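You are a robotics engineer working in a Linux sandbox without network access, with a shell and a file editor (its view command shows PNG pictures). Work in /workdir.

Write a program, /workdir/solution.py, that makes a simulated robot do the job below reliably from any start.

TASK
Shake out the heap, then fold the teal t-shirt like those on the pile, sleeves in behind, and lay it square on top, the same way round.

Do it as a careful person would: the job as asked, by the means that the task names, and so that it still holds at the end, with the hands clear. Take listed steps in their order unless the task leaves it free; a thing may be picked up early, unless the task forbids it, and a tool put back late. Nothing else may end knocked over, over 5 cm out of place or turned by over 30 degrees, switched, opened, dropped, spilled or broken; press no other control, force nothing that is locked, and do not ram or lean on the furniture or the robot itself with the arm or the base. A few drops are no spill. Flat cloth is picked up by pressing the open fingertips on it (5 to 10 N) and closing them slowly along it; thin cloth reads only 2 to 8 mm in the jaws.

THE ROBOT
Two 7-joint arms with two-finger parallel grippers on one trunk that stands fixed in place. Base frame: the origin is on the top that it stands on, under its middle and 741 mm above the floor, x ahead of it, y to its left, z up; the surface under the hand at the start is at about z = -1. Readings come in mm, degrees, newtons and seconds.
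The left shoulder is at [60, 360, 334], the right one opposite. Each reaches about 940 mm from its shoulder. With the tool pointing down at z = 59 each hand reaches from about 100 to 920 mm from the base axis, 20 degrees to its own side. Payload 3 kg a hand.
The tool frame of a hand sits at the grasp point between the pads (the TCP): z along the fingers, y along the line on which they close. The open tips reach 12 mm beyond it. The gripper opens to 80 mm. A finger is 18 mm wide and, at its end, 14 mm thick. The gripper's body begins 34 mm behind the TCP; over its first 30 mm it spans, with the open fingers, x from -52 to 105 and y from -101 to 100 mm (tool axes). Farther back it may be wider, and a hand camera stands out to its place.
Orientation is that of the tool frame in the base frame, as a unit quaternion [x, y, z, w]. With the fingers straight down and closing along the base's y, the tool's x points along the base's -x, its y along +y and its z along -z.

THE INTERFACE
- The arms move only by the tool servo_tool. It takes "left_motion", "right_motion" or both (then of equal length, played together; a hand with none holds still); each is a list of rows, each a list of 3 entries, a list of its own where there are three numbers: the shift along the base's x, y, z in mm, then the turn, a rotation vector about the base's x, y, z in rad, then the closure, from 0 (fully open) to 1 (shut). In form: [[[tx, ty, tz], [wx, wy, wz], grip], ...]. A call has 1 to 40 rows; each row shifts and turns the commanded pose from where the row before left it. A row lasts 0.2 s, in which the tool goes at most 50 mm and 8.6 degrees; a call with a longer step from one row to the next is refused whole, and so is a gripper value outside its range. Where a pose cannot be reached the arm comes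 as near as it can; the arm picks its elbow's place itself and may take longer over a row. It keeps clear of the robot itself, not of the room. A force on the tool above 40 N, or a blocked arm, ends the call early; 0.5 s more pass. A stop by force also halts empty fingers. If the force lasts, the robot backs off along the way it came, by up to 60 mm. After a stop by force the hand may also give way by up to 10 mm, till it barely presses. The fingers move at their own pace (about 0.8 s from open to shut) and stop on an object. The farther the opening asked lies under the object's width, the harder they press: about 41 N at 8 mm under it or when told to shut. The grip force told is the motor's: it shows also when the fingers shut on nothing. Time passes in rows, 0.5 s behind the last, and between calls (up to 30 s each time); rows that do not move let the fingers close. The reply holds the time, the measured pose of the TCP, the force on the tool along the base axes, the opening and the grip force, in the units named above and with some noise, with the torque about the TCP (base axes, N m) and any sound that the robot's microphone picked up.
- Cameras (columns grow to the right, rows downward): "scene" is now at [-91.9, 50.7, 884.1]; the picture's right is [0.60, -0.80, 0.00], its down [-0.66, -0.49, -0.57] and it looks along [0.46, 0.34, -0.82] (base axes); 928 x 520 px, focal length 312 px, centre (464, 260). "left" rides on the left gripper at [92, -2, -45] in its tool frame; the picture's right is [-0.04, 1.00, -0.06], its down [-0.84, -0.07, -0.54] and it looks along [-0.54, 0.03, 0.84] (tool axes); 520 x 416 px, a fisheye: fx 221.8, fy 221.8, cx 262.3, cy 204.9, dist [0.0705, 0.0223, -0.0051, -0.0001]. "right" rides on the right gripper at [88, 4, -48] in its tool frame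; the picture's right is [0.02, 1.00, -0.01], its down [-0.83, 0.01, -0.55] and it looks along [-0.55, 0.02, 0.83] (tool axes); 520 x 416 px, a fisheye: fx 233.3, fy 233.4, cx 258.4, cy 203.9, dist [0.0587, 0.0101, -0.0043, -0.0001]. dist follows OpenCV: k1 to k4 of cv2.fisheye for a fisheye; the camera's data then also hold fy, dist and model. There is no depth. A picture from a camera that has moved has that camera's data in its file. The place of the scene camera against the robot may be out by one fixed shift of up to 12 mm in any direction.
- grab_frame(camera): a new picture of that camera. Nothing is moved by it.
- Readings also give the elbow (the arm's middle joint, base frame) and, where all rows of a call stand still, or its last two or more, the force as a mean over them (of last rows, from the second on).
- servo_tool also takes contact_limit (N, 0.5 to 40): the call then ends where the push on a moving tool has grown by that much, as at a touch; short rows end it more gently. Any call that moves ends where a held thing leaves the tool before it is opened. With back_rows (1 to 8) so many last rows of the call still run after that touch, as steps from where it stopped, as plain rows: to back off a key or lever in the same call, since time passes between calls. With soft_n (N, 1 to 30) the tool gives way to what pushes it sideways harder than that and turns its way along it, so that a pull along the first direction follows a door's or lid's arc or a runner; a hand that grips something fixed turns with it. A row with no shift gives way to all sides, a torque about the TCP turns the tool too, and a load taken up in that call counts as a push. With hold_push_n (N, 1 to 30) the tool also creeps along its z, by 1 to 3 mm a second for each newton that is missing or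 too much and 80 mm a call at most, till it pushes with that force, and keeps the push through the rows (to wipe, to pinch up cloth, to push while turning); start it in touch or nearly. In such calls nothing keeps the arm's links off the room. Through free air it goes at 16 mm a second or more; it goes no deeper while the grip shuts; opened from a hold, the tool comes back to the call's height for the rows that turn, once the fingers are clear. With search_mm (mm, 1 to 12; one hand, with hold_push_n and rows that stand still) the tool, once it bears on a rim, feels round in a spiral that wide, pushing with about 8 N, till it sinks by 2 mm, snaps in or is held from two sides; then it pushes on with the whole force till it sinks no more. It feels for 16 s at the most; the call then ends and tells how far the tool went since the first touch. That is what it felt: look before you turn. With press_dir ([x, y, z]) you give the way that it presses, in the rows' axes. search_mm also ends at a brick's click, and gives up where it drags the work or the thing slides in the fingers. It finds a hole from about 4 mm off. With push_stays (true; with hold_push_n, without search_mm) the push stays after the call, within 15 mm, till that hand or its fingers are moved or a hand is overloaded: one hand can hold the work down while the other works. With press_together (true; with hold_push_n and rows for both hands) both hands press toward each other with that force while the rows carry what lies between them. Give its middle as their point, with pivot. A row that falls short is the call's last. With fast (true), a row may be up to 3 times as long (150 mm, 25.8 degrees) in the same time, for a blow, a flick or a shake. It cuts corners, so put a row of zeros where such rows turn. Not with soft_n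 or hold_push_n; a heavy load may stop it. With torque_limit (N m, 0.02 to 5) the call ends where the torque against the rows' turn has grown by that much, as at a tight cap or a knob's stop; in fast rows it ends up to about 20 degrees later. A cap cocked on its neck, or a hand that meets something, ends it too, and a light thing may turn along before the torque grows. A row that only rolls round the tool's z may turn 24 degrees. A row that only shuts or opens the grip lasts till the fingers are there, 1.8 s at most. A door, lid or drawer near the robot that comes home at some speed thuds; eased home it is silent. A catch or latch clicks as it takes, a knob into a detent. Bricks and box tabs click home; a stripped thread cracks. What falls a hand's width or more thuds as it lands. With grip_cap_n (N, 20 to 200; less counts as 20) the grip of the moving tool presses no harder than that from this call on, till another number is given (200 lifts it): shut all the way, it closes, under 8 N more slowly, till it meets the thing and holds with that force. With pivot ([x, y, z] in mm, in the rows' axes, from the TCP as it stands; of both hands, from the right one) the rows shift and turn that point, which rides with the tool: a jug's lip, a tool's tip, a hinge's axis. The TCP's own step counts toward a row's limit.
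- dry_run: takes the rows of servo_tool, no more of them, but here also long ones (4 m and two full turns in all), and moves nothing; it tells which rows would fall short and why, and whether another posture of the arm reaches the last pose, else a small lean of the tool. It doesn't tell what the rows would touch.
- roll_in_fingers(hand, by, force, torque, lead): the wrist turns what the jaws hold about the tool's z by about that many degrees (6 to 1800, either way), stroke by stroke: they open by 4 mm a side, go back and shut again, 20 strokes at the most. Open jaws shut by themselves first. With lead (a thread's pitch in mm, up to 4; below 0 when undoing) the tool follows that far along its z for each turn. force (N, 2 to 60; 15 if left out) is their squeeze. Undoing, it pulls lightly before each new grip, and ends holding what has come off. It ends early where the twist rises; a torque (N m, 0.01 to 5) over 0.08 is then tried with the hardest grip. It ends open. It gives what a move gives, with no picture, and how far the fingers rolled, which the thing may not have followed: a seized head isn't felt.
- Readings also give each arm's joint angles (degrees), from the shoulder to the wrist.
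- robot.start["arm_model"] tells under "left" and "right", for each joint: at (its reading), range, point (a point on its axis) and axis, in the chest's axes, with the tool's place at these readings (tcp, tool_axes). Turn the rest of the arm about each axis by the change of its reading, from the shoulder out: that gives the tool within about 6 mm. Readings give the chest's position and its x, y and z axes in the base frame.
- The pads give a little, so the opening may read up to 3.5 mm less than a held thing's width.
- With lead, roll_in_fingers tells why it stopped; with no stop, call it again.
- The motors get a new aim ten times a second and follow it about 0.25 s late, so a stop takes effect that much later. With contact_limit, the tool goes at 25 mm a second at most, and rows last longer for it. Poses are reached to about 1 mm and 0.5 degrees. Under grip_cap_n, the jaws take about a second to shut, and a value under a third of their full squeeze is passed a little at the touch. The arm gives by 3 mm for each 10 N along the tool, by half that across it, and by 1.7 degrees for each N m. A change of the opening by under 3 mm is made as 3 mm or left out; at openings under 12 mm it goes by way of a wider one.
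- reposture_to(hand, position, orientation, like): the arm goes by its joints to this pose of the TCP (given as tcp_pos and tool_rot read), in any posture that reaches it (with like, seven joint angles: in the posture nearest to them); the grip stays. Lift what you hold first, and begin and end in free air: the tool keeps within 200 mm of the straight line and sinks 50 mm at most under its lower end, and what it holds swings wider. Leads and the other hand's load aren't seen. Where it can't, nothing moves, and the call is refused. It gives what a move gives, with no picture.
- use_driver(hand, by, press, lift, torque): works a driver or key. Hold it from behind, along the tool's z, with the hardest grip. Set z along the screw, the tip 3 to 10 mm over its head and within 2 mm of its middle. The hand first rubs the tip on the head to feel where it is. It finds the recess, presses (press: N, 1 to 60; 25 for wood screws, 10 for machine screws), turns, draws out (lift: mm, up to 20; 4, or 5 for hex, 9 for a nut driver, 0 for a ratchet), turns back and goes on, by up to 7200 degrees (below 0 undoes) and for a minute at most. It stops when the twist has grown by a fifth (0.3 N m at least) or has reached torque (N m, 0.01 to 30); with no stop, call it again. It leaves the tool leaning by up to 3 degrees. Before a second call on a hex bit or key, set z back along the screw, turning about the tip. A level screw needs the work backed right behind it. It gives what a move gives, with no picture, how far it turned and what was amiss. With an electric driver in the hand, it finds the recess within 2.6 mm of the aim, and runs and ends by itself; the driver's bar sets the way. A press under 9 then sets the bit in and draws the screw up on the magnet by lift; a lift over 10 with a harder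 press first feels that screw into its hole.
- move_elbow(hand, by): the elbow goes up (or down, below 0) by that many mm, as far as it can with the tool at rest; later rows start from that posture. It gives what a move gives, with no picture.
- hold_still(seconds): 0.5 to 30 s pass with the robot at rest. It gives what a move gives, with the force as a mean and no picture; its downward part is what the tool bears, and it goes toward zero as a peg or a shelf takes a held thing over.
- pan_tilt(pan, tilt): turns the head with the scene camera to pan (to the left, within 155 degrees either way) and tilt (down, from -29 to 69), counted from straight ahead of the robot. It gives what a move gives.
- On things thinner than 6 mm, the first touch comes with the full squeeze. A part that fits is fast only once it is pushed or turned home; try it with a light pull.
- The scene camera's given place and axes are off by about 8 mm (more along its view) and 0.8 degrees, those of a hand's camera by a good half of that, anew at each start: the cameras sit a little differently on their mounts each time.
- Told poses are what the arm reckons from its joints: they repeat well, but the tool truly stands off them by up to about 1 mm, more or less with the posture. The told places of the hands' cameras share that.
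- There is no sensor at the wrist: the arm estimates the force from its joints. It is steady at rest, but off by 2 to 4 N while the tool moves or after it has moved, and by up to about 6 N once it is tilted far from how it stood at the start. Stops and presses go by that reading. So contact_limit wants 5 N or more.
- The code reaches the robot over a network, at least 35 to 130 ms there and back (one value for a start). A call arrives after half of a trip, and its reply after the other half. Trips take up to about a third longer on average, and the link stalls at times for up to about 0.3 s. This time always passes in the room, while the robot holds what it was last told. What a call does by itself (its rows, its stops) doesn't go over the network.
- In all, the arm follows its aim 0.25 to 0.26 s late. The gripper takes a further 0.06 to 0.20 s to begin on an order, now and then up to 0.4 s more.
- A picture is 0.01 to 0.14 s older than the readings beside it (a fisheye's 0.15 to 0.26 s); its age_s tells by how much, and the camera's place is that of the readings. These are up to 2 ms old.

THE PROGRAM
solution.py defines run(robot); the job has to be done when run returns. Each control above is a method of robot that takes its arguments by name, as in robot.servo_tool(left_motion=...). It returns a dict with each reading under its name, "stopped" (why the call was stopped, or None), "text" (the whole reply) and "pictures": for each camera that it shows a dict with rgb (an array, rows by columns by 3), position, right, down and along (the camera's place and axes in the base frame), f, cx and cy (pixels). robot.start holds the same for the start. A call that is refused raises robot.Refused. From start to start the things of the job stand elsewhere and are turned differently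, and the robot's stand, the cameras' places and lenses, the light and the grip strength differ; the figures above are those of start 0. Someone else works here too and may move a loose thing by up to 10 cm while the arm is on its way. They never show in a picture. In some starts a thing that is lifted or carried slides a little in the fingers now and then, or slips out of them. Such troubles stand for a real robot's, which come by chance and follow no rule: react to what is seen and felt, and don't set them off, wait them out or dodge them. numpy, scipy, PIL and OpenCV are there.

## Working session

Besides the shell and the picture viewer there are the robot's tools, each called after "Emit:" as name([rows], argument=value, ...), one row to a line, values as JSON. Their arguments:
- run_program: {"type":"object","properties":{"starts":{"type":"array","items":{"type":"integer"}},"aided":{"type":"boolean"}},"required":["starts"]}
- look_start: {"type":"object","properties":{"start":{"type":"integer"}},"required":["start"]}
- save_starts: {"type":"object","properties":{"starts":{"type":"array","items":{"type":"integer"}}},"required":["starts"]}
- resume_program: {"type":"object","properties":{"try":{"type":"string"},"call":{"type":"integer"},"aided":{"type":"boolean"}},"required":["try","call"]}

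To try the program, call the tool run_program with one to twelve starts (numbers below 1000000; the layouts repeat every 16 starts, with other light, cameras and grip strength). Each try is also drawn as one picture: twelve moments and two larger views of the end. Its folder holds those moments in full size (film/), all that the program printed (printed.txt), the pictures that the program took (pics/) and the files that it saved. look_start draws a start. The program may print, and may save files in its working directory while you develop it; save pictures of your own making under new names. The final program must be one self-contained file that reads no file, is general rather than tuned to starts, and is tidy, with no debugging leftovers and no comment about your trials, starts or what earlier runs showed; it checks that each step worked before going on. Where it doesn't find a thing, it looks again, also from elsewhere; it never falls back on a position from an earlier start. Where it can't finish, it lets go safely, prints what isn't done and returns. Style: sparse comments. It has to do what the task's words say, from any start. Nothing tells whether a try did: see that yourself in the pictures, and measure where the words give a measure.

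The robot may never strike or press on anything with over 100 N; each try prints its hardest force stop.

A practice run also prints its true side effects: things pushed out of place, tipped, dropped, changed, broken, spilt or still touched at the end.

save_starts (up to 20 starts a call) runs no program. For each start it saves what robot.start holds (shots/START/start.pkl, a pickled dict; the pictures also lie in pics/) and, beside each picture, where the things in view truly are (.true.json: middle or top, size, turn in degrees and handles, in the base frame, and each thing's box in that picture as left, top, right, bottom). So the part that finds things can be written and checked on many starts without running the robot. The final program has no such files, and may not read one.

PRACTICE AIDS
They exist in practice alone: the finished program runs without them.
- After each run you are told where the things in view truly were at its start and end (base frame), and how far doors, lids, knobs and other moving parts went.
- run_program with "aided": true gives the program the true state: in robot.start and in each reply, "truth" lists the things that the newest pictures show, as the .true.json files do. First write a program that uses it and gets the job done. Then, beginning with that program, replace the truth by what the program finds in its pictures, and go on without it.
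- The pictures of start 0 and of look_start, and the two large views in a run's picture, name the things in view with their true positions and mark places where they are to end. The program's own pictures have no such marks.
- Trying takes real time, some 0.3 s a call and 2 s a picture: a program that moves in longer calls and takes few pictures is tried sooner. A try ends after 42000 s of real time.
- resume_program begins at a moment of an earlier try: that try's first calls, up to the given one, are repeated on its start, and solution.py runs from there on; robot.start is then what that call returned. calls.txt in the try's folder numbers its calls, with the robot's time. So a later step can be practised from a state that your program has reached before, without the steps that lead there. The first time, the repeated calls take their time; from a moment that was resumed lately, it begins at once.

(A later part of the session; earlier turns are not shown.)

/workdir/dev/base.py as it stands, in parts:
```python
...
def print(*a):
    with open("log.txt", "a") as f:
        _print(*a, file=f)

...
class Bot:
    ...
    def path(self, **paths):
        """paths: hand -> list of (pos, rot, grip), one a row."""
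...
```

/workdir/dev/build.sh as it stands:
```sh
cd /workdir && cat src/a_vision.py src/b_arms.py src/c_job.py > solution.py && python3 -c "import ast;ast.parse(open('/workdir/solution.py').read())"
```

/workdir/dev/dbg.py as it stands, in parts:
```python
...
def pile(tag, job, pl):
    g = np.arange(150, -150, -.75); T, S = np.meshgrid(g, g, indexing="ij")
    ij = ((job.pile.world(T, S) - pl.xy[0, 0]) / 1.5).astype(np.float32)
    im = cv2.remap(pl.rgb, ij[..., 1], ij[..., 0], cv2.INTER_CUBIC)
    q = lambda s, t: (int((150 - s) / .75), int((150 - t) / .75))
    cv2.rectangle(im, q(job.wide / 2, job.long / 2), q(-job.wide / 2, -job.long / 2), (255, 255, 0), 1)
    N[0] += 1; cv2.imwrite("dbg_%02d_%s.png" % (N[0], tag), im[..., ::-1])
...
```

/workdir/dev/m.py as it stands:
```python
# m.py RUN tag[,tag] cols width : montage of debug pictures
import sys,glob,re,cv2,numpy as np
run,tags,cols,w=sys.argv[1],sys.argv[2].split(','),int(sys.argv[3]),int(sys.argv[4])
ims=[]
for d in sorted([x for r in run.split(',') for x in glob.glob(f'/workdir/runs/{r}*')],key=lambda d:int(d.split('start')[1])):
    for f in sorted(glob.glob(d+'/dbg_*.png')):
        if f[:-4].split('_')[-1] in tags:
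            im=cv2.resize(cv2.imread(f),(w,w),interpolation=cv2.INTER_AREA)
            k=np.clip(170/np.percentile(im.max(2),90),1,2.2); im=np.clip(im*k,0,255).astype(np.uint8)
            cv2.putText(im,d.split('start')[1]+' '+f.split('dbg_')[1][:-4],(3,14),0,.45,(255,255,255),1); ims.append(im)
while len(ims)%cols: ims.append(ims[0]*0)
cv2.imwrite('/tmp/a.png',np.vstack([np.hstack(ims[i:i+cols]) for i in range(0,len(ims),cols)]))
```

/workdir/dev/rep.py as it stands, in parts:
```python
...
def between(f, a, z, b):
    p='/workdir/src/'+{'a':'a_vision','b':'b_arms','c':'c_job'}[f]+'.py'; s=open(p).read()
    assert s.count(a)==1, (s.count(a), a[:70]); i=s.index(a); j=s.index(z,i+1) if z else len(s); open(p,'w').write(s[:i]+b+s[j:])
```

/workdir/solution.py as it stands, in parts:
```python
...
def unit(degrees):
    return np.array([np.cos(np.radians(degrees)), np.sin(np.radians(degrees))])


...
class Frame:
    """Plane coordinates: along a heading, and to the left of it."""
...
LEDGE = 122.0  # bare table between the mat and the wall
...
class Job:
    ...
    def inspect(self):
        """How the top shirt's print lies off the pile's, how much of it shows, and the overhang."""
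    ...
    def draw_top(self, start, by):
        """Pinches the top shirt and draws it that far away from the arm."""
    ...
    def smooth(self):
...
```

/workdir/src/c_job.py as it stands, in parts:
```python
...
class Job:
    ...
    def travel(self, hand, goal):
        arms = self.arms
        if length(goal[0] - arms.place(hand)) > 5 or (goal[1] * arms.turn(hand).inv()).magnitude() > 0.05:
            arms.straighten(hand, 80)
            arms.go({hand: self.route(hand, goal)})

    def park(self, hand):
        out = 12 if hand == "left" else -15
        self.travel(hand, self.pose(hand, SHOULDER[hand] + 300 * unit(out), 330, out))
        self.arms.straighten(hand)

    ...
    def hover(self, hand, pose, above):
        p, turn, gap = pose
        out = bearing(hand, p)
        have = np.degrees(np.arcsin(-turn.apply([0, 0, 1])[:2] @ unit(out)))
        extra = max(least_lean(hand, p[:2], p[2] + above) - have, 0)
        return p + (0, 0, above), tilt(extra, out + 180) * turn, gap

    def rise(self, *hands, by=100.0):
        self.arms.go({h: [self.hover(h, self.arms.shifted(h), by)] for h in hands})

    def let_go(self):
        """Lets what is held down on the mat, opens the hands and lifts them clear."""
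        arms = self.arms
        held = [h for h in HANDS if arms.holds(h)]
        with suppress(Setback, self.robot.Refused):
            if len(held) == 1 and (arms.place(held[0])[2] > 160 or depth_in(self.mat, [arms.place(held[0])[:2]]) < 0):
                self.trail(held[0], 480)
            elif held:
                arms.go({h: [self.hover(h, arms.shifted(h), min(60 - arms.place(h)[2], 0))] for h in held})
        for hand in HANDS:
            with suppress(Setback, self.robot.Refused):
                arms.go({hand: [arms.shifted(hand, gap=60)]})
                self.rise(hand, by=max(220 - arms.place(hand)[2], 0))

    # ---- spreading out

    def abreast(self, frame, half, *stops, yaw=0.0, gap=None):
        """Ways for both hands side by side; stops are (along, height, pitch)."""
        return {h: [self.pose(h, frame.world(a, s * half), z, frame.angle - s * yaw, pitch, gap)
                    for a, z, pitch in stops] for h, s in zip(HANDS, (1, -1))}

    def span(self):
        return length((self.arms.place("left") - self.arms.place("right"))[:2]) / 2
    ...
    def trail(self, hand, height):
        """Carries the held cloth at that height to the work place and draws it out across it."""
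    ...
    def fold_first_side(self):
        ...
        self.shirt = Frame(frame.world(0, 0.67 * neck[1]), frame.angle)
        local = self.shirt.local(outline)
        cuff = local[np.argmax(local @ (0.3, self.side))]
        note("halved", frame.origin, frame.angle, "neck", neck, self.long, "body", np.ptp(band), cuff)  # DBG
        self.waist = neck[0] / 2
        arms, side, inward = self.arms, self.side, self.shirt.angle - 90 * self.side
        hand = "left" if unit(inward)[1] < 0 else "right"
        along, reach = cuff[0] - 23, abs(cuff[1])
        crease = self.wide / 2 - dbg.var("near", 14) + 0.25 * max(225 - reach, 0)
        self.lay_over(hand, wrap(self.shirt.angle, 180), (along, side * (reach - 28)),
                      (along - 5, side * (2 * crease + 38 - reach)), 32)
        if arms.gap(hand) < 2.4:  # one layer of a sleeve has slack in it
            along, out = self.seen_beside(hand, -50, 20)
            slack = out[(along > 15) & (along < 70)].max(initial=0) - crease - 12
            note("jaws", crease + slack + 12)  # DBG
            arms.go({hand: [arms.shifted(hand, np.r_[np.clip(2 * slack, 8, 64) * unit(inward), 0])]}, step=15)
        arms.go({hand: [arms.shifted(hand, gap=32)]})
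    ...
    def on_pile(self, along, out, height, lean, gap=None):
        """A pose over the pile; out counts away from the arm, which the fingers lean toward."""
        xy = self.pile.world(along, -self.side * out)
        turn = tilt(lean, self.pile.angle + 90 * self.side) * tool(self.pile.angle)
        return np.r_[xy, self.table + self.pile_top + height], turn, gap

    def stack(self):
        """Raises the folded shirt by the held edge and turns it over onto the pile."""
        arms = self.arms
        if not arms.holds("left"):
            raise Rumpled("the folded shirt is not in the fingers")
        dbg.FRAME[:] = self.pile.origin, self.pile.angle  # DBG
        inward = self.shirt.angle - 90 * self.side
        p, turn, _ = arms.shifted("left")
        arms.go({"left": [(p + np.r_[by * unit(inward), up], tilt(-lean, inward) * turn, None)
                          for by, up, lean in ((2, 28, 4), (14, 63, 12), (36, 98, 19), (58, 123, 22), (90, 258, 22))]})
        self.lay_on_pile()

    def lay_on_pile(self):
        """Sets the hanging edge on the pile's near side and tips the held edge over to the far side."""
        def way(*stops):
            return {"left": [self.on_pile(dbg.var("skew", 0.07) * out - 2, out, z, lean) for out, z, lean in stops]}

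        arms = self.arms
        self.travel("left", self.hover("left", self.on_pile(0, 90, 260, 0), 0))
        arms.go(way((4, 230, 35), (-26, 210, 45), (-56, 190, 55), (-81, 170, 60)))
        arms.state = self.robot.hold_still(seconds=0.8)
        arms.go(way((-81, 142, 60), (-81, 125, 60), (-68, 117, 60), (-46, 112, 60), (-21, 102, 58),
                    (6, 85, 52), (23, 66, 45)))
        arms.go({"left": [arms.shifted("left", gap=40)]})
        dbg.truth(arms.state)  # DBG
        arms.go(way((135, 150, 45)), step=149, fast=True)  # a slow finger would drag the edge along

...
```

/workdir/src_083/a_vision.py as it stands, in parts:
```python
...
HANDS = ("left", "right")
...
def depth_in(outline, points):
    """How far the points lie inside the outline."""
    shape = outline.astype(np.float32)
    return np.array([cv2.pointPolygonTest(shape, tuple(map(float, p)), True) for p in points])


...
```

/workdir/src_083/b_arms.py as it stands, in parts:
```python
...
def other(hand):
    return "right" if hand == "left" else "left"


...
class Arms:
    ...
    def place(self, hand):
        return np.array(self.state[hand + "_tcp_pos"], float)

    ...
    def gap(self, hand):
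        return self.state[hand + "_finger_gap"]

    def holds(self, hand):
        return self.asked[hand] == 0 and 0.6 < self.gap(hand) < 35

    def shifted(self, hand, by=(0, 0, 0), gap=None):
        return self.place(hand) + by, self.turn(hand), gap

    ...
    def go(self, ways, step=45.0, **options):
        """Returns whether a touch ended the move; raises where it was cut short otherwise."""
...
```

View /tmp/a.png

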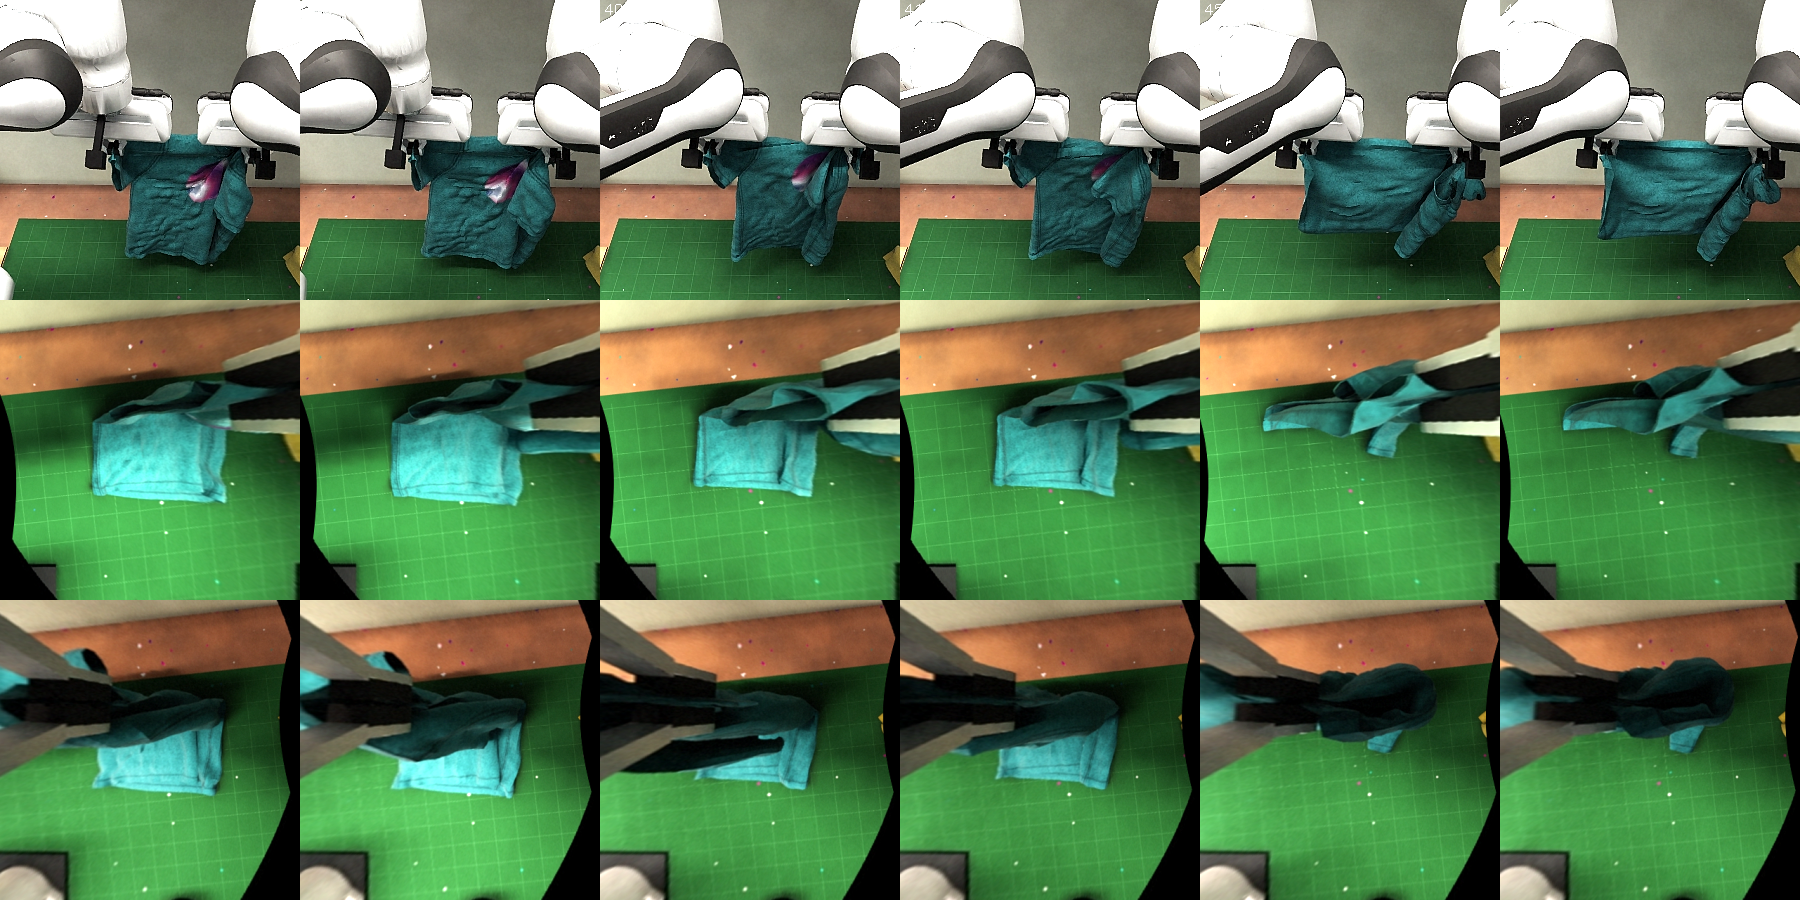

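```bash
cd /workdir && python3 - <<'E'
import cv2,numpy as np,glob
ims=[]
for s in (184,181,183):
    for f in sorted(glob.glob(f'runs/088_start{s}/dbg_*_top.png')):
        im=cv2.imread(f); im=np.clip(im*np.clip(170/np.percentile(im[100:300,100:300,1],90),1,2.5),0,255).astype('u1'); cv2.putText(im,str(s),(3,14),0,.5,(255,255,255)); ims.append(cv2.resize(im,(340,340)))
ims.append(ims[0]*0)
cv2.imwrite('/tmp/a.png',np.vstack([np.hstack(ims[:5]),np.hstack(ims[5:10])]))
E
python3 dev/st.py 077,078,079,081,082,088 all | awk '{print $1,$3,$4,$5,$6,$12,$14,$15}' | column -c 200; python3 dev/r.py 079,081,082,088 | grep -o "^== [0-9]*\|print [0-9-]* [0-9-]* shown [0-9]*" | tr '\n' ' ' | sed 's/== /\n/g; s/print//g; s/shown /s/g'
```

```text
110 
141 
147  2 -46 s94  2 3 s93  -0 4 s94 
148  2 -63 s89  0 -19 s94  -2 -18 s96 
149  -0 -55 s89  1 -30 s95  -0 -28 s93  -2 -21 s92 
150  -0 -67 s84  1 -4 s98  -1 -2 s98 
152  5 -34 s98  6 -5 s95  3 -5 s97 
153  -0 -48 s89  -1 -18 s94  -1 -17 s95 
154  10 -43 s92  8 -4 s94  6 -4 s97 
155  1 -52 s92  3 -8 s89  4 -7 s90 
156  2 -65 s85  -2 -2 s92  -3 -3 s94 
157  1 -30 s95  2 -5 s94  0 -5 s96 
158  2 -15 s75  -5 -3 s92  -7 -0 s94 
159  4 -35 s97  4 -2 s94  4 -2 s96 
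176  9 -54 s92  5 -19 s94  3 -18 s95 
177  0 -45 s93  -1 6 s97  -1 6 s97 
178  8 -59 s94  7 -1 s91  3 -2 s93 
179  10 -39 s88  12 -2 s92  10 -2 s94 
180  8 -20 s94  6 6 s94  5 6 s97 
181  3 -34 s87  6 -1 s77  9 -2 s86 
182  -1 -55 s91  -2 4 s98  -2 3 s99 
183  -0 -94 s53  3 -46 s94  2 -34 s95  1 -26 s97 
184  19 3 s67  10 12 s81 
185  6 -33 s88  4 -0 s96  4 -0 s97 
186  -2 -37 s97  -3 -0 s95  -4 -0 s99 
187 bash: column: command not found
```

View /tmp/a.png

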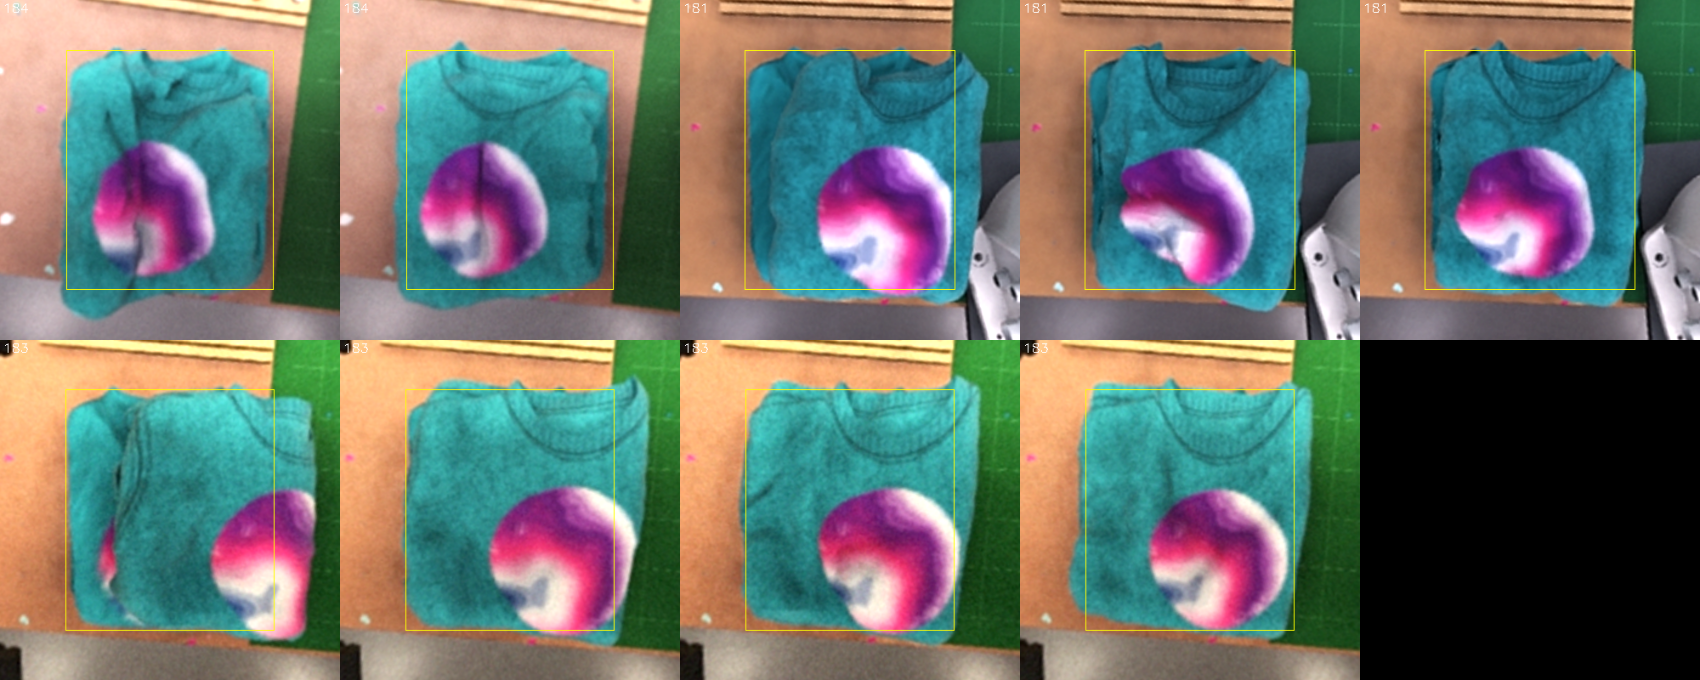

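```bash
cd /workdir && python3 - <<'E'
import sys; sys.path.insert(0,'dev'); from rep import *
rep('b','0.6 < self.gap(hand) < 35','0.15 < self.gap(hand) < 35')
rep('c','(58, 123, 22), (90, 258, 22))','(58, 123, 22), (90, 335, 22))')
rep('c','''        self.travel("left", self.hover("left", self.on_pile(0, 90, 260, 0), 0))
        arms.go(way((4, 230, 35),''','''        self.travel("left", self.hover("left", self.on_pile(0, 110, 320, 0), 0))
        arms.go({"left": [self.hover("left", self.on_pile(0, 90, 260, 0), 0)]})
        arms.go(way((4, 230, 35),''')
rep('c','dbg.var("near", 14)','dbg.var("near", 16)')
between('c','    def let_go(self):','    # ---- spreading out','''    def let_go(self):
        """Lets what is held down on the mat, opens the hands and lifts them clear."""
        arms = self.arms
        held = [h for h in HANDS if arms.holds(h)]
        with suppress(Setback, self.robot.Refused):
            if len(held) == 1 and (arms.place(held[0])[2] > 160 or depth_in(self.mat, [arms.place(held[0])[:2]]) < 0):
                self.open_clear(other(held[0]))
                self.park(other(held[0]))
                self.trail(held[0], 480)
            elif held:
                arms.go({h: [self.hover(h, arms.shifted(h), min(60 - arms.place(h)[2], 0))] for h in held})
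        for hand in HANDS:
            with suppress(Setback, self.robot.Refused):
                self.open_clear(hand)

    def open_clear(self, hand):
        self.arms.go({hand: [self.arms.shifted(hand, gap=60)]})
        self.rise(hand, by=max(220 - self.arms.place(hand)[2], 0))

''')
E
bash dev/build.sh; grep "^survey\|^pile \|^work" runs/088_start184/log.txt; grep -n "look t=\|^print" runs/088_start184/log.txt | tail -7 | cut -c1-80; tail -22 runs/088_start184/calls.txt
```

```text
survey -7.9 wall -8.8 495.8
pile [-42.6, 2.6] [50.9, 639.5] -1.9 211.0 182.5 37.0
work [500.0, 35.0]
work [500.0, 35.0]
pile [-42.6, 2.6] [50.9, 639.5] -1.9 210.0 181.7 37.0
129:  .travel<look t=224/1946 r[424, -154, 316] g80.0 f[1, 0, -2] q[14, -10, 11,
144:  .travel<look t=249/2644 l[159, 700, 238] g80.0 f[0, -1, 0] q[-51, -10, -26
149:  .travel<look t=253/2649 l[49, 697, 240] g80.0 f[1, 0, 0] q[-67, -13, -25, 
155:print 19.4 3.7 shown 67.1 over 25.3 top 46.0
161:  .travel<look t=276/2993 l[160, 701, 239] g80.0 f[0, 0, 0] q[-76, -9, -1, 1
165:  .travel<look t=279/2996 l[49, 698, 239] g80.0 f[0, 1, 1] q[-86, -12, -6, 1
170:print 10.1 12.3 shown 81.0 over 16.1 top 25.0
109 240.8 s hold_still
110 242.8 s servo_tool
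111 244.1 s servo_tool
112 245.0 s servo_tool
113 249.2 s servo_tool
114 250.3 s reposture_to
115 251.4 s hold_still
116 251.5 s grab_frame
117 253.3 s servo_tool
118 254.8 s reposture_to
119 255.9 s hold_still
120 256.0 s grab_frame
121 258.2 s servo_tool
122 267.1 s servo_tool
123 273.3 s servo_tool
124 274.5 s servo_tool
125 276.3 s servo_tool
126 277.4 s hold_still
127 277.6 s grab_frame
128 279.4 s servo_tool
129 280.5 s hold_still
130 280.6 s grab_frame
```

```bash
cd /workdir && cat > dev/tail_ridge.py <<'E'


def run(robot):
    j = Job(robot); j.table = -7.9; j.wall = Frame((495.8 + LEDGE) * unit(-8.8), -8.8)
    j.pile = Frame((50.9, 639.5), -1.9); j.long, j.wide, j.pile_top, j.art, j.side = 210., 181.7, 37., np.array([-42.6, 2.6]), -1
    dbg.FRAME[:] = j.pile.origin, j.pile.angle
    j.draw_top(dbg.var("a", 55), dbg.var("b", 22)); j.inspect(); j.smooth()
E
bash dev/build.sh; cat dev/tail_ridge.py >> solution.py
```

```text
(no output)
```

Emit:
resume_program(try="088_start184", call=120, aided=true)

```text
start 184: the program ran to its end; ended at 301 s after 22 calls; force stops 0; side effects: none; picture: runs/089_start184/film.png
truly, at the start (base frame, mm): teal t-shirt middle [411.0, 272.0, 23.0], its own corners (two of the hem, then the upper outer ends) [[337.0, 302.0, -7.0], [406.0, 279.0, -7.0], [413.0, 162.0, -7.0], [393.0, 365.0, -7.0]], the middle of its top edge [477.0, 216.0, -3.0], 21% lying open; centre cap middle [364.0, 552.0, 10.0], turned 81.0 degrees; hour hand middle [312.0, 545.0, 9.0], turned 171.0 degrees; dial nut middle [373.0, 611.0, 9.0], turned 81.0 degrees; clock movement middle [448.0, 615.0, 23.0], turned -99.0 degrees; quarter marker middle [264.0, 537.0, 7.0], turned 81.0 degrees; hour marker middle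 [271.0, 576.0, 7.0], turned 81.0 degrees; clock parts board middle [349.0, 584.0, 0.0], turned -99.0 degrees; hour marker middle [258.0, 497.0, 7.0], turned 81.0 degrees; hour marker middle [277.0, 616.0, 7.0], turned 81.0 degrees; rubber washer middle [382.0, 670.0, 8.0], turned 81.0 degrees; minute hand middle [330.0, 657.0, 9.0], turned 171.0 degrees; quarter marker middle [223.0, 543.0, 7.0], turned 81.0 degrees; quarter marker middle [283.0, 656.0, 7.0], turned 81.0 degrees; hour marker middle [229.0, 583.0, 7.0], turned 81.0 degrees; hour marker middle [217.0, 504.0, 7.0], turned 81.0 degrees
truly, at the end (base frame, mm): teal t-shirt middle [43.0, 658.0, 33.0], its own corners (two of the hem, then the upper outer ends) [[128.0, 692.0, 37.0], [95.0, 609.0, 24.0], [70.0, 686.0, 27.0], [73.0, 599.0, 40.0]], the middle of its top edge [151.0, 648.0, 33.0], 26% lying open; folded teal t-shirt middle [57.0, 630.0, 16.0]; quarter marker middle [241.0, 662.0, 7.0], turned 81.0 degrees; hour marker middle [248.0, 702.0, 7.0], turned 81.0 degrees; hour marker middle [235.0, 623.0, 7.0], turned 81.0 degrees; hour marker middle [229.0, 583.0, 7.0], turned 81.0 degrees; yellow towel middle [285.0, -401.0, 16.0], its own corners [[194.0, -349.0, 13.0], [239.0, -458.0, -8.0], [385.0, -401.0, -8.0], [235.0, -327.0, -8.0]], 19% lying open; quarter marker middle [223.0, 543.0, 7.0], turned 81.0 degrees; quarter marker middle [283.0, 656.0, 7.0], turned 81.0 degrees; hour marker middle [289.0, 695.0, 7.0], turned 81.0 degrees; hour marker middle [277.0, 616.0, 7.0], turned 81.0 degrees; hour marker middle [271.0, 576.0, 7.0], turned 81.0 degrees; hour marker middle [217.0, 504.0, 7.0], turned 81.0 degrees; quarter marker middle [264.0, 537.0, 7.0], turned 81.0 degrees; minute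 hand middle [330.0, 657.0, 9.0], turned 171.0 degrees; hour marker middle [258.0, 497.0, 7.0], turned 81.0 degrees
```

```bash
cd /workdir && python3 dev/r.py 089; grep "draw_top" runs/089*/log.txt | cut -c1-100; python3 dev/m.py 089 top 2 400
```

```text
== 184 
   
    print 10 39 shown 91 over 32 top 30 | (-107,94)(-88,-67)(105,-47)(93,92) top 75 tip(17,47) neck(97,8)
    print 7 40 shown 92 over 27 top 23 | (-109,97)(-91,-65)(108,-43)(90,95) top 56 tip(17,47) neck(99,11) !!BAD
  .travel<draw_top t=259/1104 l[45, 695, 123] g44.1 f[0, 0, 0] q[-78, -5, -15, 160, -4, 38, -91] 
  .draw_top<run t=263/1138 l[44, 695, 55] g9.0 f[1, 0, 0] q[-77, 9, -14, 159, 4, 24, -97] 
  .draw_top<run t=265/1160 l[45, 716, 60] g8.6 f[0, -1, 0] q[-76, 10, -14, 155, 4, 27, -97] 
  .draw_top<run t=266/1178 l[45, 716, 60] g39.8 f[0, 0, 0] q[-76, 10, -14, 155, 4, 27, -97] 
  .draw_top<run t=268/1190 l[47, 756, 119] g39.8 f[0, 1, 0] q[-78, 4, -13, 149, 0, 39, -94] 
```

View /tmp/a.png

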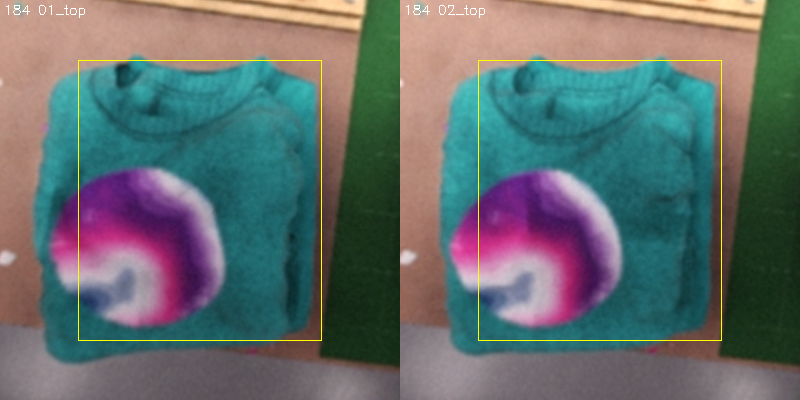

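```bash
cd /workdir && echo '{"setbacks":[2],"a":[-25],"b":[-14]}' > dev/vars.json
```

```text
(no output)
```

Emit:
resume_program(try="088_start184", call=120, aided=true)

```text
start 184: the program ran to its end; ended at 313 s after 22 calls; force stops 0; side effects: none; picture: runs/090_start184/film.png
truly, at the start (base frame, mm): teal t-shirt middle [411.0, 272.0, 23.0], its own corners (two of the hem, then the upper outer ends) [[337.0, 302.0, -7.0], [406.0, 279.0, -7.0], [413.0, 162.0, -7.0], [393.0, 365.0, -7.0]], the middle of its top edge [477.0, 216.0, -3.0], 21% lying open; centre cap middle [364.0, 552.0, 10.0], turned 81.0 degrees; hour hand middle [312.0, 545.0, 9.0], turned 171.0 degrees; dial nut middle [373.0, 611.0, 9.0], turned 81.0 degrees; clock movement middle [448.0, 615.0, 23.0], turned -99.0 degrees; quarter marker middle [264.0, 537.0, 7.0], turned 81.0 degrees; hour marker middle [271.0, 576.0, 7.0], turned 81.0 degrees; clock parts board middle [349.0, 584.0, 0.0], turned -99.0 degrees; hour marker middle [258.0, 497.0, 7.0], turned 81.0 degrees; hour marker middle [277.0, 616.0, 7.0], turned 81.0 degrees; rubber washer middle [382.0, 670.0, 8.0], turned 81.0 degrees; minute hand middle [330.0, 657.0, 9.0], turned 171.0 degrees; quarter marker middle [223.0, 543.0, 7.0], turned 81.0 degrees; quarter marker middle [283.0, 656.0, 7.0], turned 81.0 degrees; hour marker middle [229.0, 583.0, 7.0], turned 81.0 degrees; hour marker middle [217.0, 504.0, 7.0], turned 81.0 degrees
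truly, at the end (base frame, mm): teal t-shirt middle [39.0, 614.0, 35.0], its own corners (two of the hem, then the upper outer ends) [[123.0, 638.0, 30.0], [100.0, 584.0, 24.0], [68.0, 658.0, 30.0], [68.0, 563.0, 41.0]], the middle of its top edge [150.0, 594.0, 32.0], 23% lying open; folded teal t-shirt middle [57.0, 628.0, 16.0]; folded teal t-shirt middle [63.0, 635.0, 0.0]; quarter marker middle [241.0, 662.0, 7.0], turned 81.0 degrees; hour marker middle [248.0, 702.0, 7.0], turned 81.0 degrees; hour marker middle [235.0, 623.0, 7.0], turned 81.0 degrees; hour marker middle [229.0, 583.0, 7.0], turned 81.0 degrees; yellow towel middle [285.0, -401.0, 16.0], its own corners [[194.0, -349.0, 13.0], [239.0, -458.0, -8.0], [385.0, -401.0, -8.0], [235.0, -327.0, -8.0]], 19% lying open; quarter marker middle [223.0, 543.0, 7.0], turned 81.0 degrees; quarter marker middle [283.0, 656.0, 7.0], turned 81.0 degrees; hour marker middle [289.0, 695.0, 7.0], turned 81.0 degrees; hour marker middle [277.0, 616.0, 7.0], turned 81.0 degrees; hour marker middle [271.0, 576.0, 7.0], turned 81.0 degrees; hour marker middle [217.0, 504.0, 7.0], turned 81.0 degrees; quarter marker middle [264.0, 537.0, 7.0], turned 81.0 degrees; minute hand middle [330.0, 657.0, 9.0], turned 171.0 degrees
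```

```bash
cd /workdir && python3 dev/r.py 090; grep "draw_top" runs/090*/log.txt | cut -c1-100; python3 dev/m.py 090 top 2 400
```

```text
== 184 a=-25 b=-14
   
    print 14 -22 shown 70 over 25 top 34 | (-102,39)(-97,-98)(99,-100)(87,40) top 86 tip(16,18) neck(98,-44)
    print 6 -19 shown 76 over 21 top 22 | (-107,46)(-98,-99)(103,-98)(89,50) top 63 tip(16,19) neck(100,-42)
  .travel<draw_top t=259/1 l[42, 614, 123] g44.1 f[0, 0, -1] q[-76, -15, -19, 169, -10, 45, -88] 
  .draw_top<run t=268/92 l[43, 616, 54] g3.5 f[0, 0, 1] q[-73, 3, -20, 168, -1, 27, -94] 
  .draw_top<run t=276/197 l[42, 614, 50] g8.6 f[1, 0, 2] q[-72, 4, -20, 168, 0, 27, -95] 
  .draw_top<run t=278/219 l[42, 601, 60] g5.5 f[0, 1, 1] q[-72, 0, -22, 171, -4, 28, -92] 
  .draw_top<run t=279/235 l[41, 600, 59] g39.8 f[0, -1, 0] q[-72, 0, -22, 171, -4, 28, -92] 
  .draw_top<run t=281/253 l[40, 560, 119] g39.8 f[0, 1, 0] q[-77, -13, -19, 169, -7, 57, -91] 
```

View /tmp/a.png

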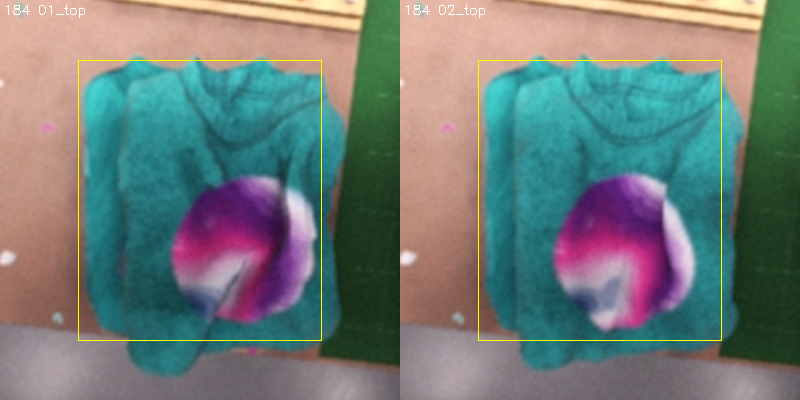

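```bash
cd /workdir && echo '{"setbacks":[2],"a":[58],"b":[3]}' > dev/vars.json
```

```text
(no output)
```

Emit:
resume_program(try="088_start184", call=120, aided=true)

```text
start 184: the program ran to its end; ended at 301 s after 22 calls; force stops 0; side effects: none; picture: runs/091_start184/film.png
truly, at the start (base frame, mm): teal t-shirt middle [411.0, 272.0, 23.0], its own corners (two of the hem, then the upper outer ends) [[337.0, 302.0, -7.0], [406.0, 279.0, -7.0], [413.0, 162.0, -7.0], [393.0, 365.0, -7.0]], the middle of its top edge [477.0, 216.0, -3.0], 21% lying open; centre cap middle [364.0, 552.0, 10.0], turned 81.0 degrees; hour hand middle [312.0, 545.0, 9.0], turned 171.0 degrees; dial nut middle [373.0, 611.0, 9.0], turned 81.0 degrees; clock movement middle [448.0, 615.0, 23.0], turned -99.0 degrees; quarter marker middle [264.0, 537.0, 7.0], turned 81.0 degrees; hour marker middle [271.0, 576.0, 7.0], turned 81.0 degrees; clock parts board middle [349.0, 584.0, 0.0], turned -99.0 degrees; hour marker middle [258.0, 497.0, 7.0], turned 81.0 degrees; hour marker middle [277.0, 616.0, 7.0], turned 81.0 degrees; rubber washer middle [382.0, 670.0, 8.0], turned 81.0 degrees; minute hand middle [330.0, 657.0, 9.0], turned 171.0 degrees; quarter marker middle [223.0, 543.0, 7.0], turned 81.0 degrees; quarter marker middle [283.0, 656.0, 7.0], turned 81.0 degrees; hour marker middle [229.0, 583.0, 7.0], turned 81.0 degrees; hour marker middle [217.0, 504.0, 7.0], turned 81.0 degrees
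truly, at the end (base frame, mm): teal t-shirt middle [43.0, 652.0, 34.0], its own corners (two of the hem, then the upper outer ends) [[130.0, 684.0, 35.0], [96.0, 609.0, 23.0], [70.0, 687.0, 26.0], [74.0, 594.0, 38.0]], the middle of its top edge [150.0, 636.0, 32.0], 26% lying open; folded teal t-shirt middle [57.0, 630.0, 16.0]; quarter marker middle [241.0, 662.0, 7.0], turned 81.0 degrees; hour marker middle [248.0, 702.0, 7.0], turned 81.0 degrees; hour marker middle [235.0, 623.0, 7.0], turned 81.0 degrees; hour marker middle [229.0, 583.0, 7.0], turned 81.0 degrees; yellow towel middle [285.0, -401.0, 16.0], its own corners [[194.0, -349.0, 13.0], [239.0, -458.0, -8.0], [385.0, -401.0, -8.0], [235.0, -327.0, -8.0]], 19% lying open; quarter marker middle [223.0, 543.0, 7.0], turned 81.0 degrees; quarter marker middle [283.0, 656.0, 7.0], turned 81.0 degrees; hour marker middle [289.0, 695.0, 7.0], turned 81.0 degrees; hour marker middle [277.0, 616.0, 7.0], turned 81.0 degrees; hour marker middle [271.0, 576.0, 7.0], turned 81.0 degrees; hour marker middle [217.0, 504.0, 7.0], turned 81.0 degrees; quarter marker middle [264.0, 537.0, 7.0], turned 81.0 degrees; minute hand middle [330.0, 657.0, 9.0], turned 171.0 degrees; hour marker middle [258.0, 497.0, 7.0], turned 81.0 degrees
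```

```bash
cd /workdir && echo '{"setbacks":[2],"a":[-25],"b":[-20]}' > dev/vars.json; sed -i 's/j.inspect(); j.smooth()/j.square_up(); j.smooth()/' solution.py
```

```text
(no output)
```

Emit:
resume_program(try="088_start184", call=120, aided=true)

```text
start 184: the program ran to its end; ended at 362 s after 46 calls; force stops 0; side effects: none; picture: runs/092_start184/film.png
truly, at the start (base frame, mm): teal t-shirt middle [411.0, 272.0, 23.0], its own corners (two of the hem, then the upper outer ends) [[337.0, 302.0, -7.0], [406.0, 279.0, -7.0], [413.0, 162.0, -7.0], [393.0, 365.0, -7.0]], the middle of its top edge [477.0, 216.0, -3.0], 21% lying open; centre cap middle [364.0, 552.0, 10.0], turned 81.0 degrees; hour hand middle [312.0, 545.0, 9.0], turned 171.0 degrees; dial nut middle [373.0, 611.0, 9.0], turned 81.0 degrees; clock movement middle [448.0, 615.0, 23.0], turned -99.0 degrees; quarter marker middle [264.0, 537.0, 7.0], turned 81.0 degrees; hour marker middle [271.0, 576.0, 7.0], turned 81.0 degrees; clock parts board middle [349.0, 584.0, 0.0], turned -99.0 degrees; hour marker middle [258.0, 497.0, 7.0], turned 81.0 degrees; hour marker middle [277.0, 616.0, 7.0], turned 81.0 degrees; rubber washer middle [382.0, 670.0, 8.0], turned 81.0 degrees; minute hand middle [330.0, 657.0, 9.0], turned 171.0 degrees; quarter marker middle [223.0, 543.0, 7.0], turned 81.0 degrees; quarter marker middle [283.0, 656.0, 7.0], turned 81.0 degrees; hour marker middle [229.0, 583.0, 7.0], turned 81.0 degrees; hour marker middle [217.0, 504.0, 7.0], turned 81.0 degrees
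truly, at the end (base frame, mm): teal t-shirt middle [38.0, 620.0, 34.0], its own corners (two of the hem, then the upper outer ends) [[123.0, 653.0, 32.0], [101.0, 584.0, 25.0], [66.0, 656.0, 28.0], [70.0, 568.0, 40.0]], the middle of its top edge [151.0, 614.0, 33.0], 26% lying open; folded teal t-shirt middle [56.0, 627.0, 16.0]; folded teal t-shirt middle [63.0, 635.0, -1.0]; quarter marker middle [241.0, 662.0, 7.0], turned 81.0 degrees; hour marker middle [248.0, 702.0, 7.0], turned 81.0 degrees; hour marker middle [235.0, 623.0, 7.0], turned 81.0 degrees; hour marker middle [229.0, 583.0, 7.0], turned 81.0 degrees; yellow towel middle [285.0, -401.0, 16.0], its own corners [[194.0, -349.0, 13.0], [239.0, -458.0, -8.0], [385.0, -401.0, -8.0], [235.0, -327.0, -8.0]], 19% lying open; quarter marker middle [223.0, 543.0, 7.0], turned 81.0 degrees; quarter marker middle [283.0, 656.0, 7.0], turned 81.0 degrees; hour marker middle [289.0, 695.0, 7.0], turned 81.0 degrees; hour marker middle [277.0, 616.0, 7.0], turned 81.0 degrees; hour marker middle [271.0, 576.0, 7.0], turned 81.0 degrees; hour marker middle [217.0, 504.0, 7.0], turned 81.0 degrees; quarter marker middle [264.0, 537.0, 7.0], turned 81.0 degrees; minute hand middle [330.0, 657.0, 9.0], turned 171.0 degrees
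```

```bash
cd /workdir && python3 dev/r.py 091,092; python3 - <<'E'
import cv2,numpy as np,glob
ims=[cv2.resize(cv2.imread(f),(320,320)) for r in ('091','092') for f in sorted(glob.glob(f'runs/{r}_start184/dbg_*_top.png'))]
cv2.imwrite('/tmp/a.png',np.clip(np.hstack(ims)*1.4,0,255))
E
```

```text
== 184 a=58 b=3
   
    print 12 24 shown 85 over 23 top 31 | (-98,92)(-95,-67)(96,-65)(90,82) top 74 tip(16,47) neck(95,-7)
    print 9 28 shown 90 over 19 top 22 | (-108,90)(-96,-65)(107,-55)(90,90) top 55 tip(17,48) neck(99,0)
== 184 a=-25 b=-20
   
    print 14 -37 shown 72 over 25 top 29 | (-101,27)(-95,-111)(103,-103)(87,31) top 84 tip(16,11) neck(99,-51)
    print 11 -23 shown 85 over 25 top 28 | (-106,42)(-99,-102)(104,-97)(84,56) top 74 tip(15,15) neck(100,-40)
    print 6 0 shown 91 over 26 top 28 | (-113,48)(-99,-98)(106,-82)(82,69) top 68 tip(15,17) neck(99,-26)
    print 3 -1 shown 91 over 21 top 19 | (-115,52)(-100,-98)(108,-78)(83,71) top 61 tip(14,16) neck(100,-22)[ WARN:0@0.049] global loadsave.cpp:1063 imwrite_ Unsupported depth image for selected encoder is fallbacked to CV_8U.
```

View /tmp/a.png

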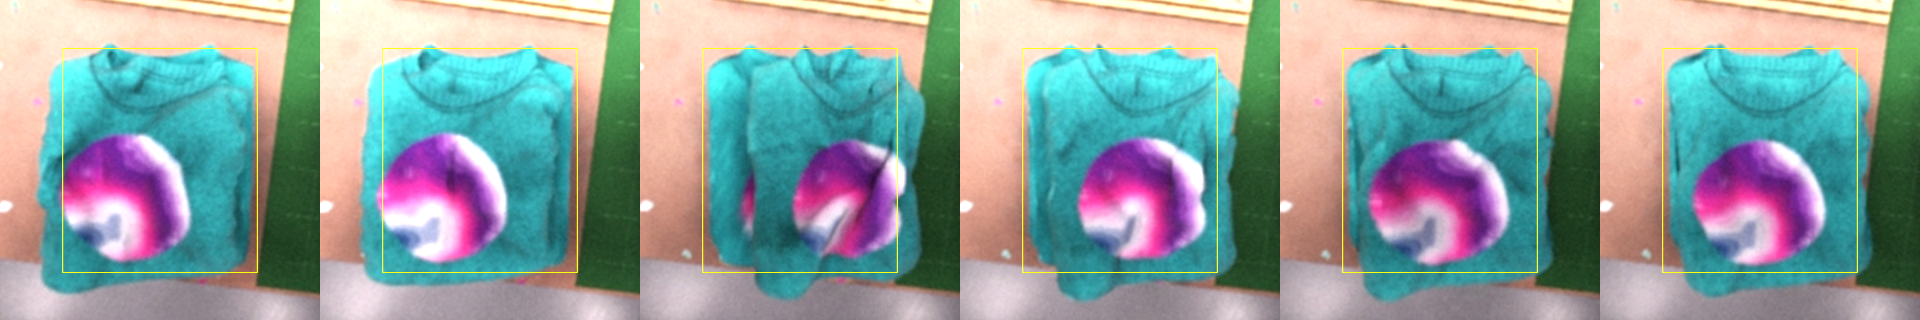

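```bash
cd /workdir && echo '{"setbacks":[2]}' > dev/vars.json; bash dev/build.sh; cat > dev/reg.py <<'E'
import sys,glob,re,numpy as np
rows=[]
for d in sorted([x for r in sys.argv[1].split(',') for x in glob.glob(f'/workdir/runs/{r}*')]):
    try:
        L=open(d+'/log.txt').read().splitlines()
        P=[l for l in L if l.startswith('print')]
        if not P: continue
        t=[l for l in L if l.startswith('   truth')][-1]
        c=np.array(re.findall(r'\((-?\d+),(-?\d+),(-?\d+)\)',t),float)
        k=c[:4]; o=k[k[:,1]>0]; i=k[k[:,1]<0]
        num=lambda l:[float(x) for x in re.findall(r'-?\d+\.?\d*',l)]
        cr=num([l for l in L if l.startswith('crease')][-1]); pk=num([l for l in L if l.startswith('packet')][-1]); hv=num([l for l in L if l.startswith('halved')][-1])
        g=float(re.search(r' g(\S+)',[l for l in L if '.stack<' in l][-1])[1]); g2=float(re.search(r' g(\S+)',[l for l in L if '.lay_over<fold_second' in l][-1])[1])
        ip=[j for j,l in enumerate(L) if l.startswith('packet')][-1]; tp=[l for l in L[:ip] if l.startswith('   truth')][-1]
        cp=np.array(re.findall(r'\((-?\d+),(-?\d+),(-?\d+)\)',tp),float)[:4]
        rows.append([int(d.split('start')[1]),hv[4],hv[-1],hv[-2],*cr,pk[1],cp[cp[:,1]>0,1].mean()-cp[cp[:,1]<0,1].mean(),g2*10,g*10,num(P[0])[1],num(P[0])[2],o[:,1].mean()-i[:,1].mean(),np.ptp(k[:,1]),c[8,1]-(o[:,1].mean()+i[:,1].mean())/2,num(P[-1])[2]])
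    except Exception as e: pass
R=np.array(rows); R=R[np.argsort(R[:,6])]
print('start necky cuff1 along    c1  line reach    pk   pkt    g2     g first    s1 wmean  wmax  nrel shown')
for r in list(R)+[R.mean(0),R.std(0)]: print(' '.join('%5.0f'%x for x in r))
for j in (11,13,14,15,16): print(' '.join('%5.2f'%x for x in np.corrcoef(R.T)[j]))
E
python3 dev/reg.py 077,082,088
```

```text
start necky cuff1 along    c1  line reach    pk   pkt    g2     g first    s1 wmean  wmax  nrel shown
  184     8  -229   123    73   123   216   164   152    23   133     4    67   154   158   -21    81
  181    11  -235   124    74   113   219   164   133    23    99   -34    88   154   172   -14    86
  154    21  -235   120    74   118   224   161   138    23   109   -44    92   163   173     0    97
  147     4  -227   127    74   120   226   164   132    29    94   -46    95   160   162    -6    95
  113    15  -237   135    80   112   226   159   134    29   103   -58    90   171   175    -4    96
  178     2  -236   122    80   112   230   161   136    22    92   -60    94   178   186    -6    94
  158     8  -225   124    65   104   230   167   144    22   106   -16    76   158   164    -6    94
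  156     9  -231   118    79   113   232   165   143    21    92   -66    86   167   188   -23    94
  179     7  -231   127    82   113   232   149   139    34   115   -40    89   162   178   -18    95
  148    -8  -232   105    87   125   233   172   151    20    86   -63    89   168   179   -10    96
  116     8  -218   123    77   112   233   163   142    23   122   -27    90   156   161    -2    96
  121     4  -242   121    81   103   234   164   142    25    90   -52    94   164   170    -9   100
  153    10  -243   121    86   110   234   165   140    24   105   -48    90   165   167   -14    95
  155     2  -229   113    78   111   235   174   146    22    89   -52    92   178   191    -6    90
  123    -2  -232   106    84   123   237   174   140    18    86   -56    94   172   191    -6    97
  177    11  -234   125    75   106   238   165   137    21    90   -45    94   171   180    10    97
  112     1  -227   126    82   107   238   175   152    15    87   -42    92   169   177    -2    94
  126     7  -224   103    82   102   238   165   136    27   105   -53    94   162   166    -1    97
  117     6  -231   119    76   108   238   162   138    23    92   -45    89   158   175    -3    96
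  120     6  -226   114    83   106   238   174   144    23   104   -40    88   172   180     6    99
  186     1  -233    95    77   102   239   167   139    24    84   -38    98   168   177    -3    99
  176     0  -231   113    82   124   239   166   130    24    94   -54    92   169   171   -12    96
  180    -2  -240   117    71   110   239   167   142    27   105   -20    95   166   183    17    98
  118    -2  -228   102    72   112   239   165   140    20    88   -34    96   160   171     6    98
  157     0  -229   106    77   105   240   171   148    18    86   -30    96   164   175     6    97
  152    -9  -235   112    68   122   240   168   144    22    96   -34    98   160   162    -2    97
  182    -0  -229   104    77   110   241   163   135    30    98   -56    92   157   164     0    99
  149     5  -234   114    88   115   242   168   150    22   111   -56    90   171   174   -19    93
  115     0  -235   109    75   108   244   174   148    17    90   -51    93   174   183     5    98
  185    13  -242   129    74   105   245   181   152    18    97   -34    88   158   164    -3    97
  159    10  -238   124    72   103   246   173   145    16    86   -36    98   169   185    -6    97
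  114     5  -233   109    80   108   247   172   155    16   103   -27    93   170   180     4    98
  119    -0  -246    99   105   112   250   172   150    22    74   -94    66   169   191   -31    99
  150   -25  -223   119    74   115   259   175   150    25    87   -68    84   174   180   -11    99
  183   -22  -228   123    93   114   262   177   156    25    82   -95    53   178   196   -30    98
  150     3  -232   116    79   112   237   168   143    23    97   -46    89   166   176    -6    96
   26     9     6     9     7     6     9     6     7     4    12    19     9     7    10    11     4
 0.13  0.42  0.17  0.18 -0.73 -0.13 -0.48 -0.20 -0.05 -0.13  0.62  1.00  0.30 -0.59 -0.59  0.49 -0.39
-0.11 -0.39 -0.11 -0.12  0.43 -0.02  0.47  0.39  0.27 -0.21 -0.49 -0.59 -0.05  1.00  0.80 -0.08  0.27
-0.06 -0.33 -0.21 -0.17  0.47 -0.06  0.44  0.34  0.29 -0.24 -0.59 -0.59 -0.19  0.80  1.00 -0.18  0.21
-0.18  0.17  0.11 -0.11 -0.57 -0.36 -0.05  0.04 -0.22 -0.18  0.04  0.49  0.69 -0.08 -0.18  1.00  0.36
-0.30 -0.27 -0.13 -0.35  0.17 -0.35  0.62  0.21 -0.01 -0.01 -0.49 -0.39  0.27  0.27  0.21  0.36  1.00
```

```bash
cd /workdir && sed -i 's/dbg.var("near", 16)/dbg.var("near", 14)/' src/c_job.py && python3 - <<'E'
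import cv2,numpy as np,glob
rows=[]
for tag in ('halved','side','packet'):
    ims=[]
    for r in ('088_start184','088_start181','082_start154','082_start158','088_start186','088_start183'):
        im=cv2.imread(sorted(glob.glob(f'runs/{r}/dbg_*_{tag}.png'))[-1])
        if tag!='packet': im=im[70:330,20:380]
        im=cv2.resize(im,(320,int(320*im.shape[0]/im.shape[1]))); im=np.clip(im*np.clip(170/np.percentile(im[...,1],90),1,2.5),0,255).astype('u1'); cv2.putText(im,r[-3:],(3,14),0,.5,(255,255,255)); ims.append(im)
    rows.append(np.hstack(ims))
cv2.imwrite('/tmp/a.png',np.vstack(rows))
E
```

```text
(no output)
```

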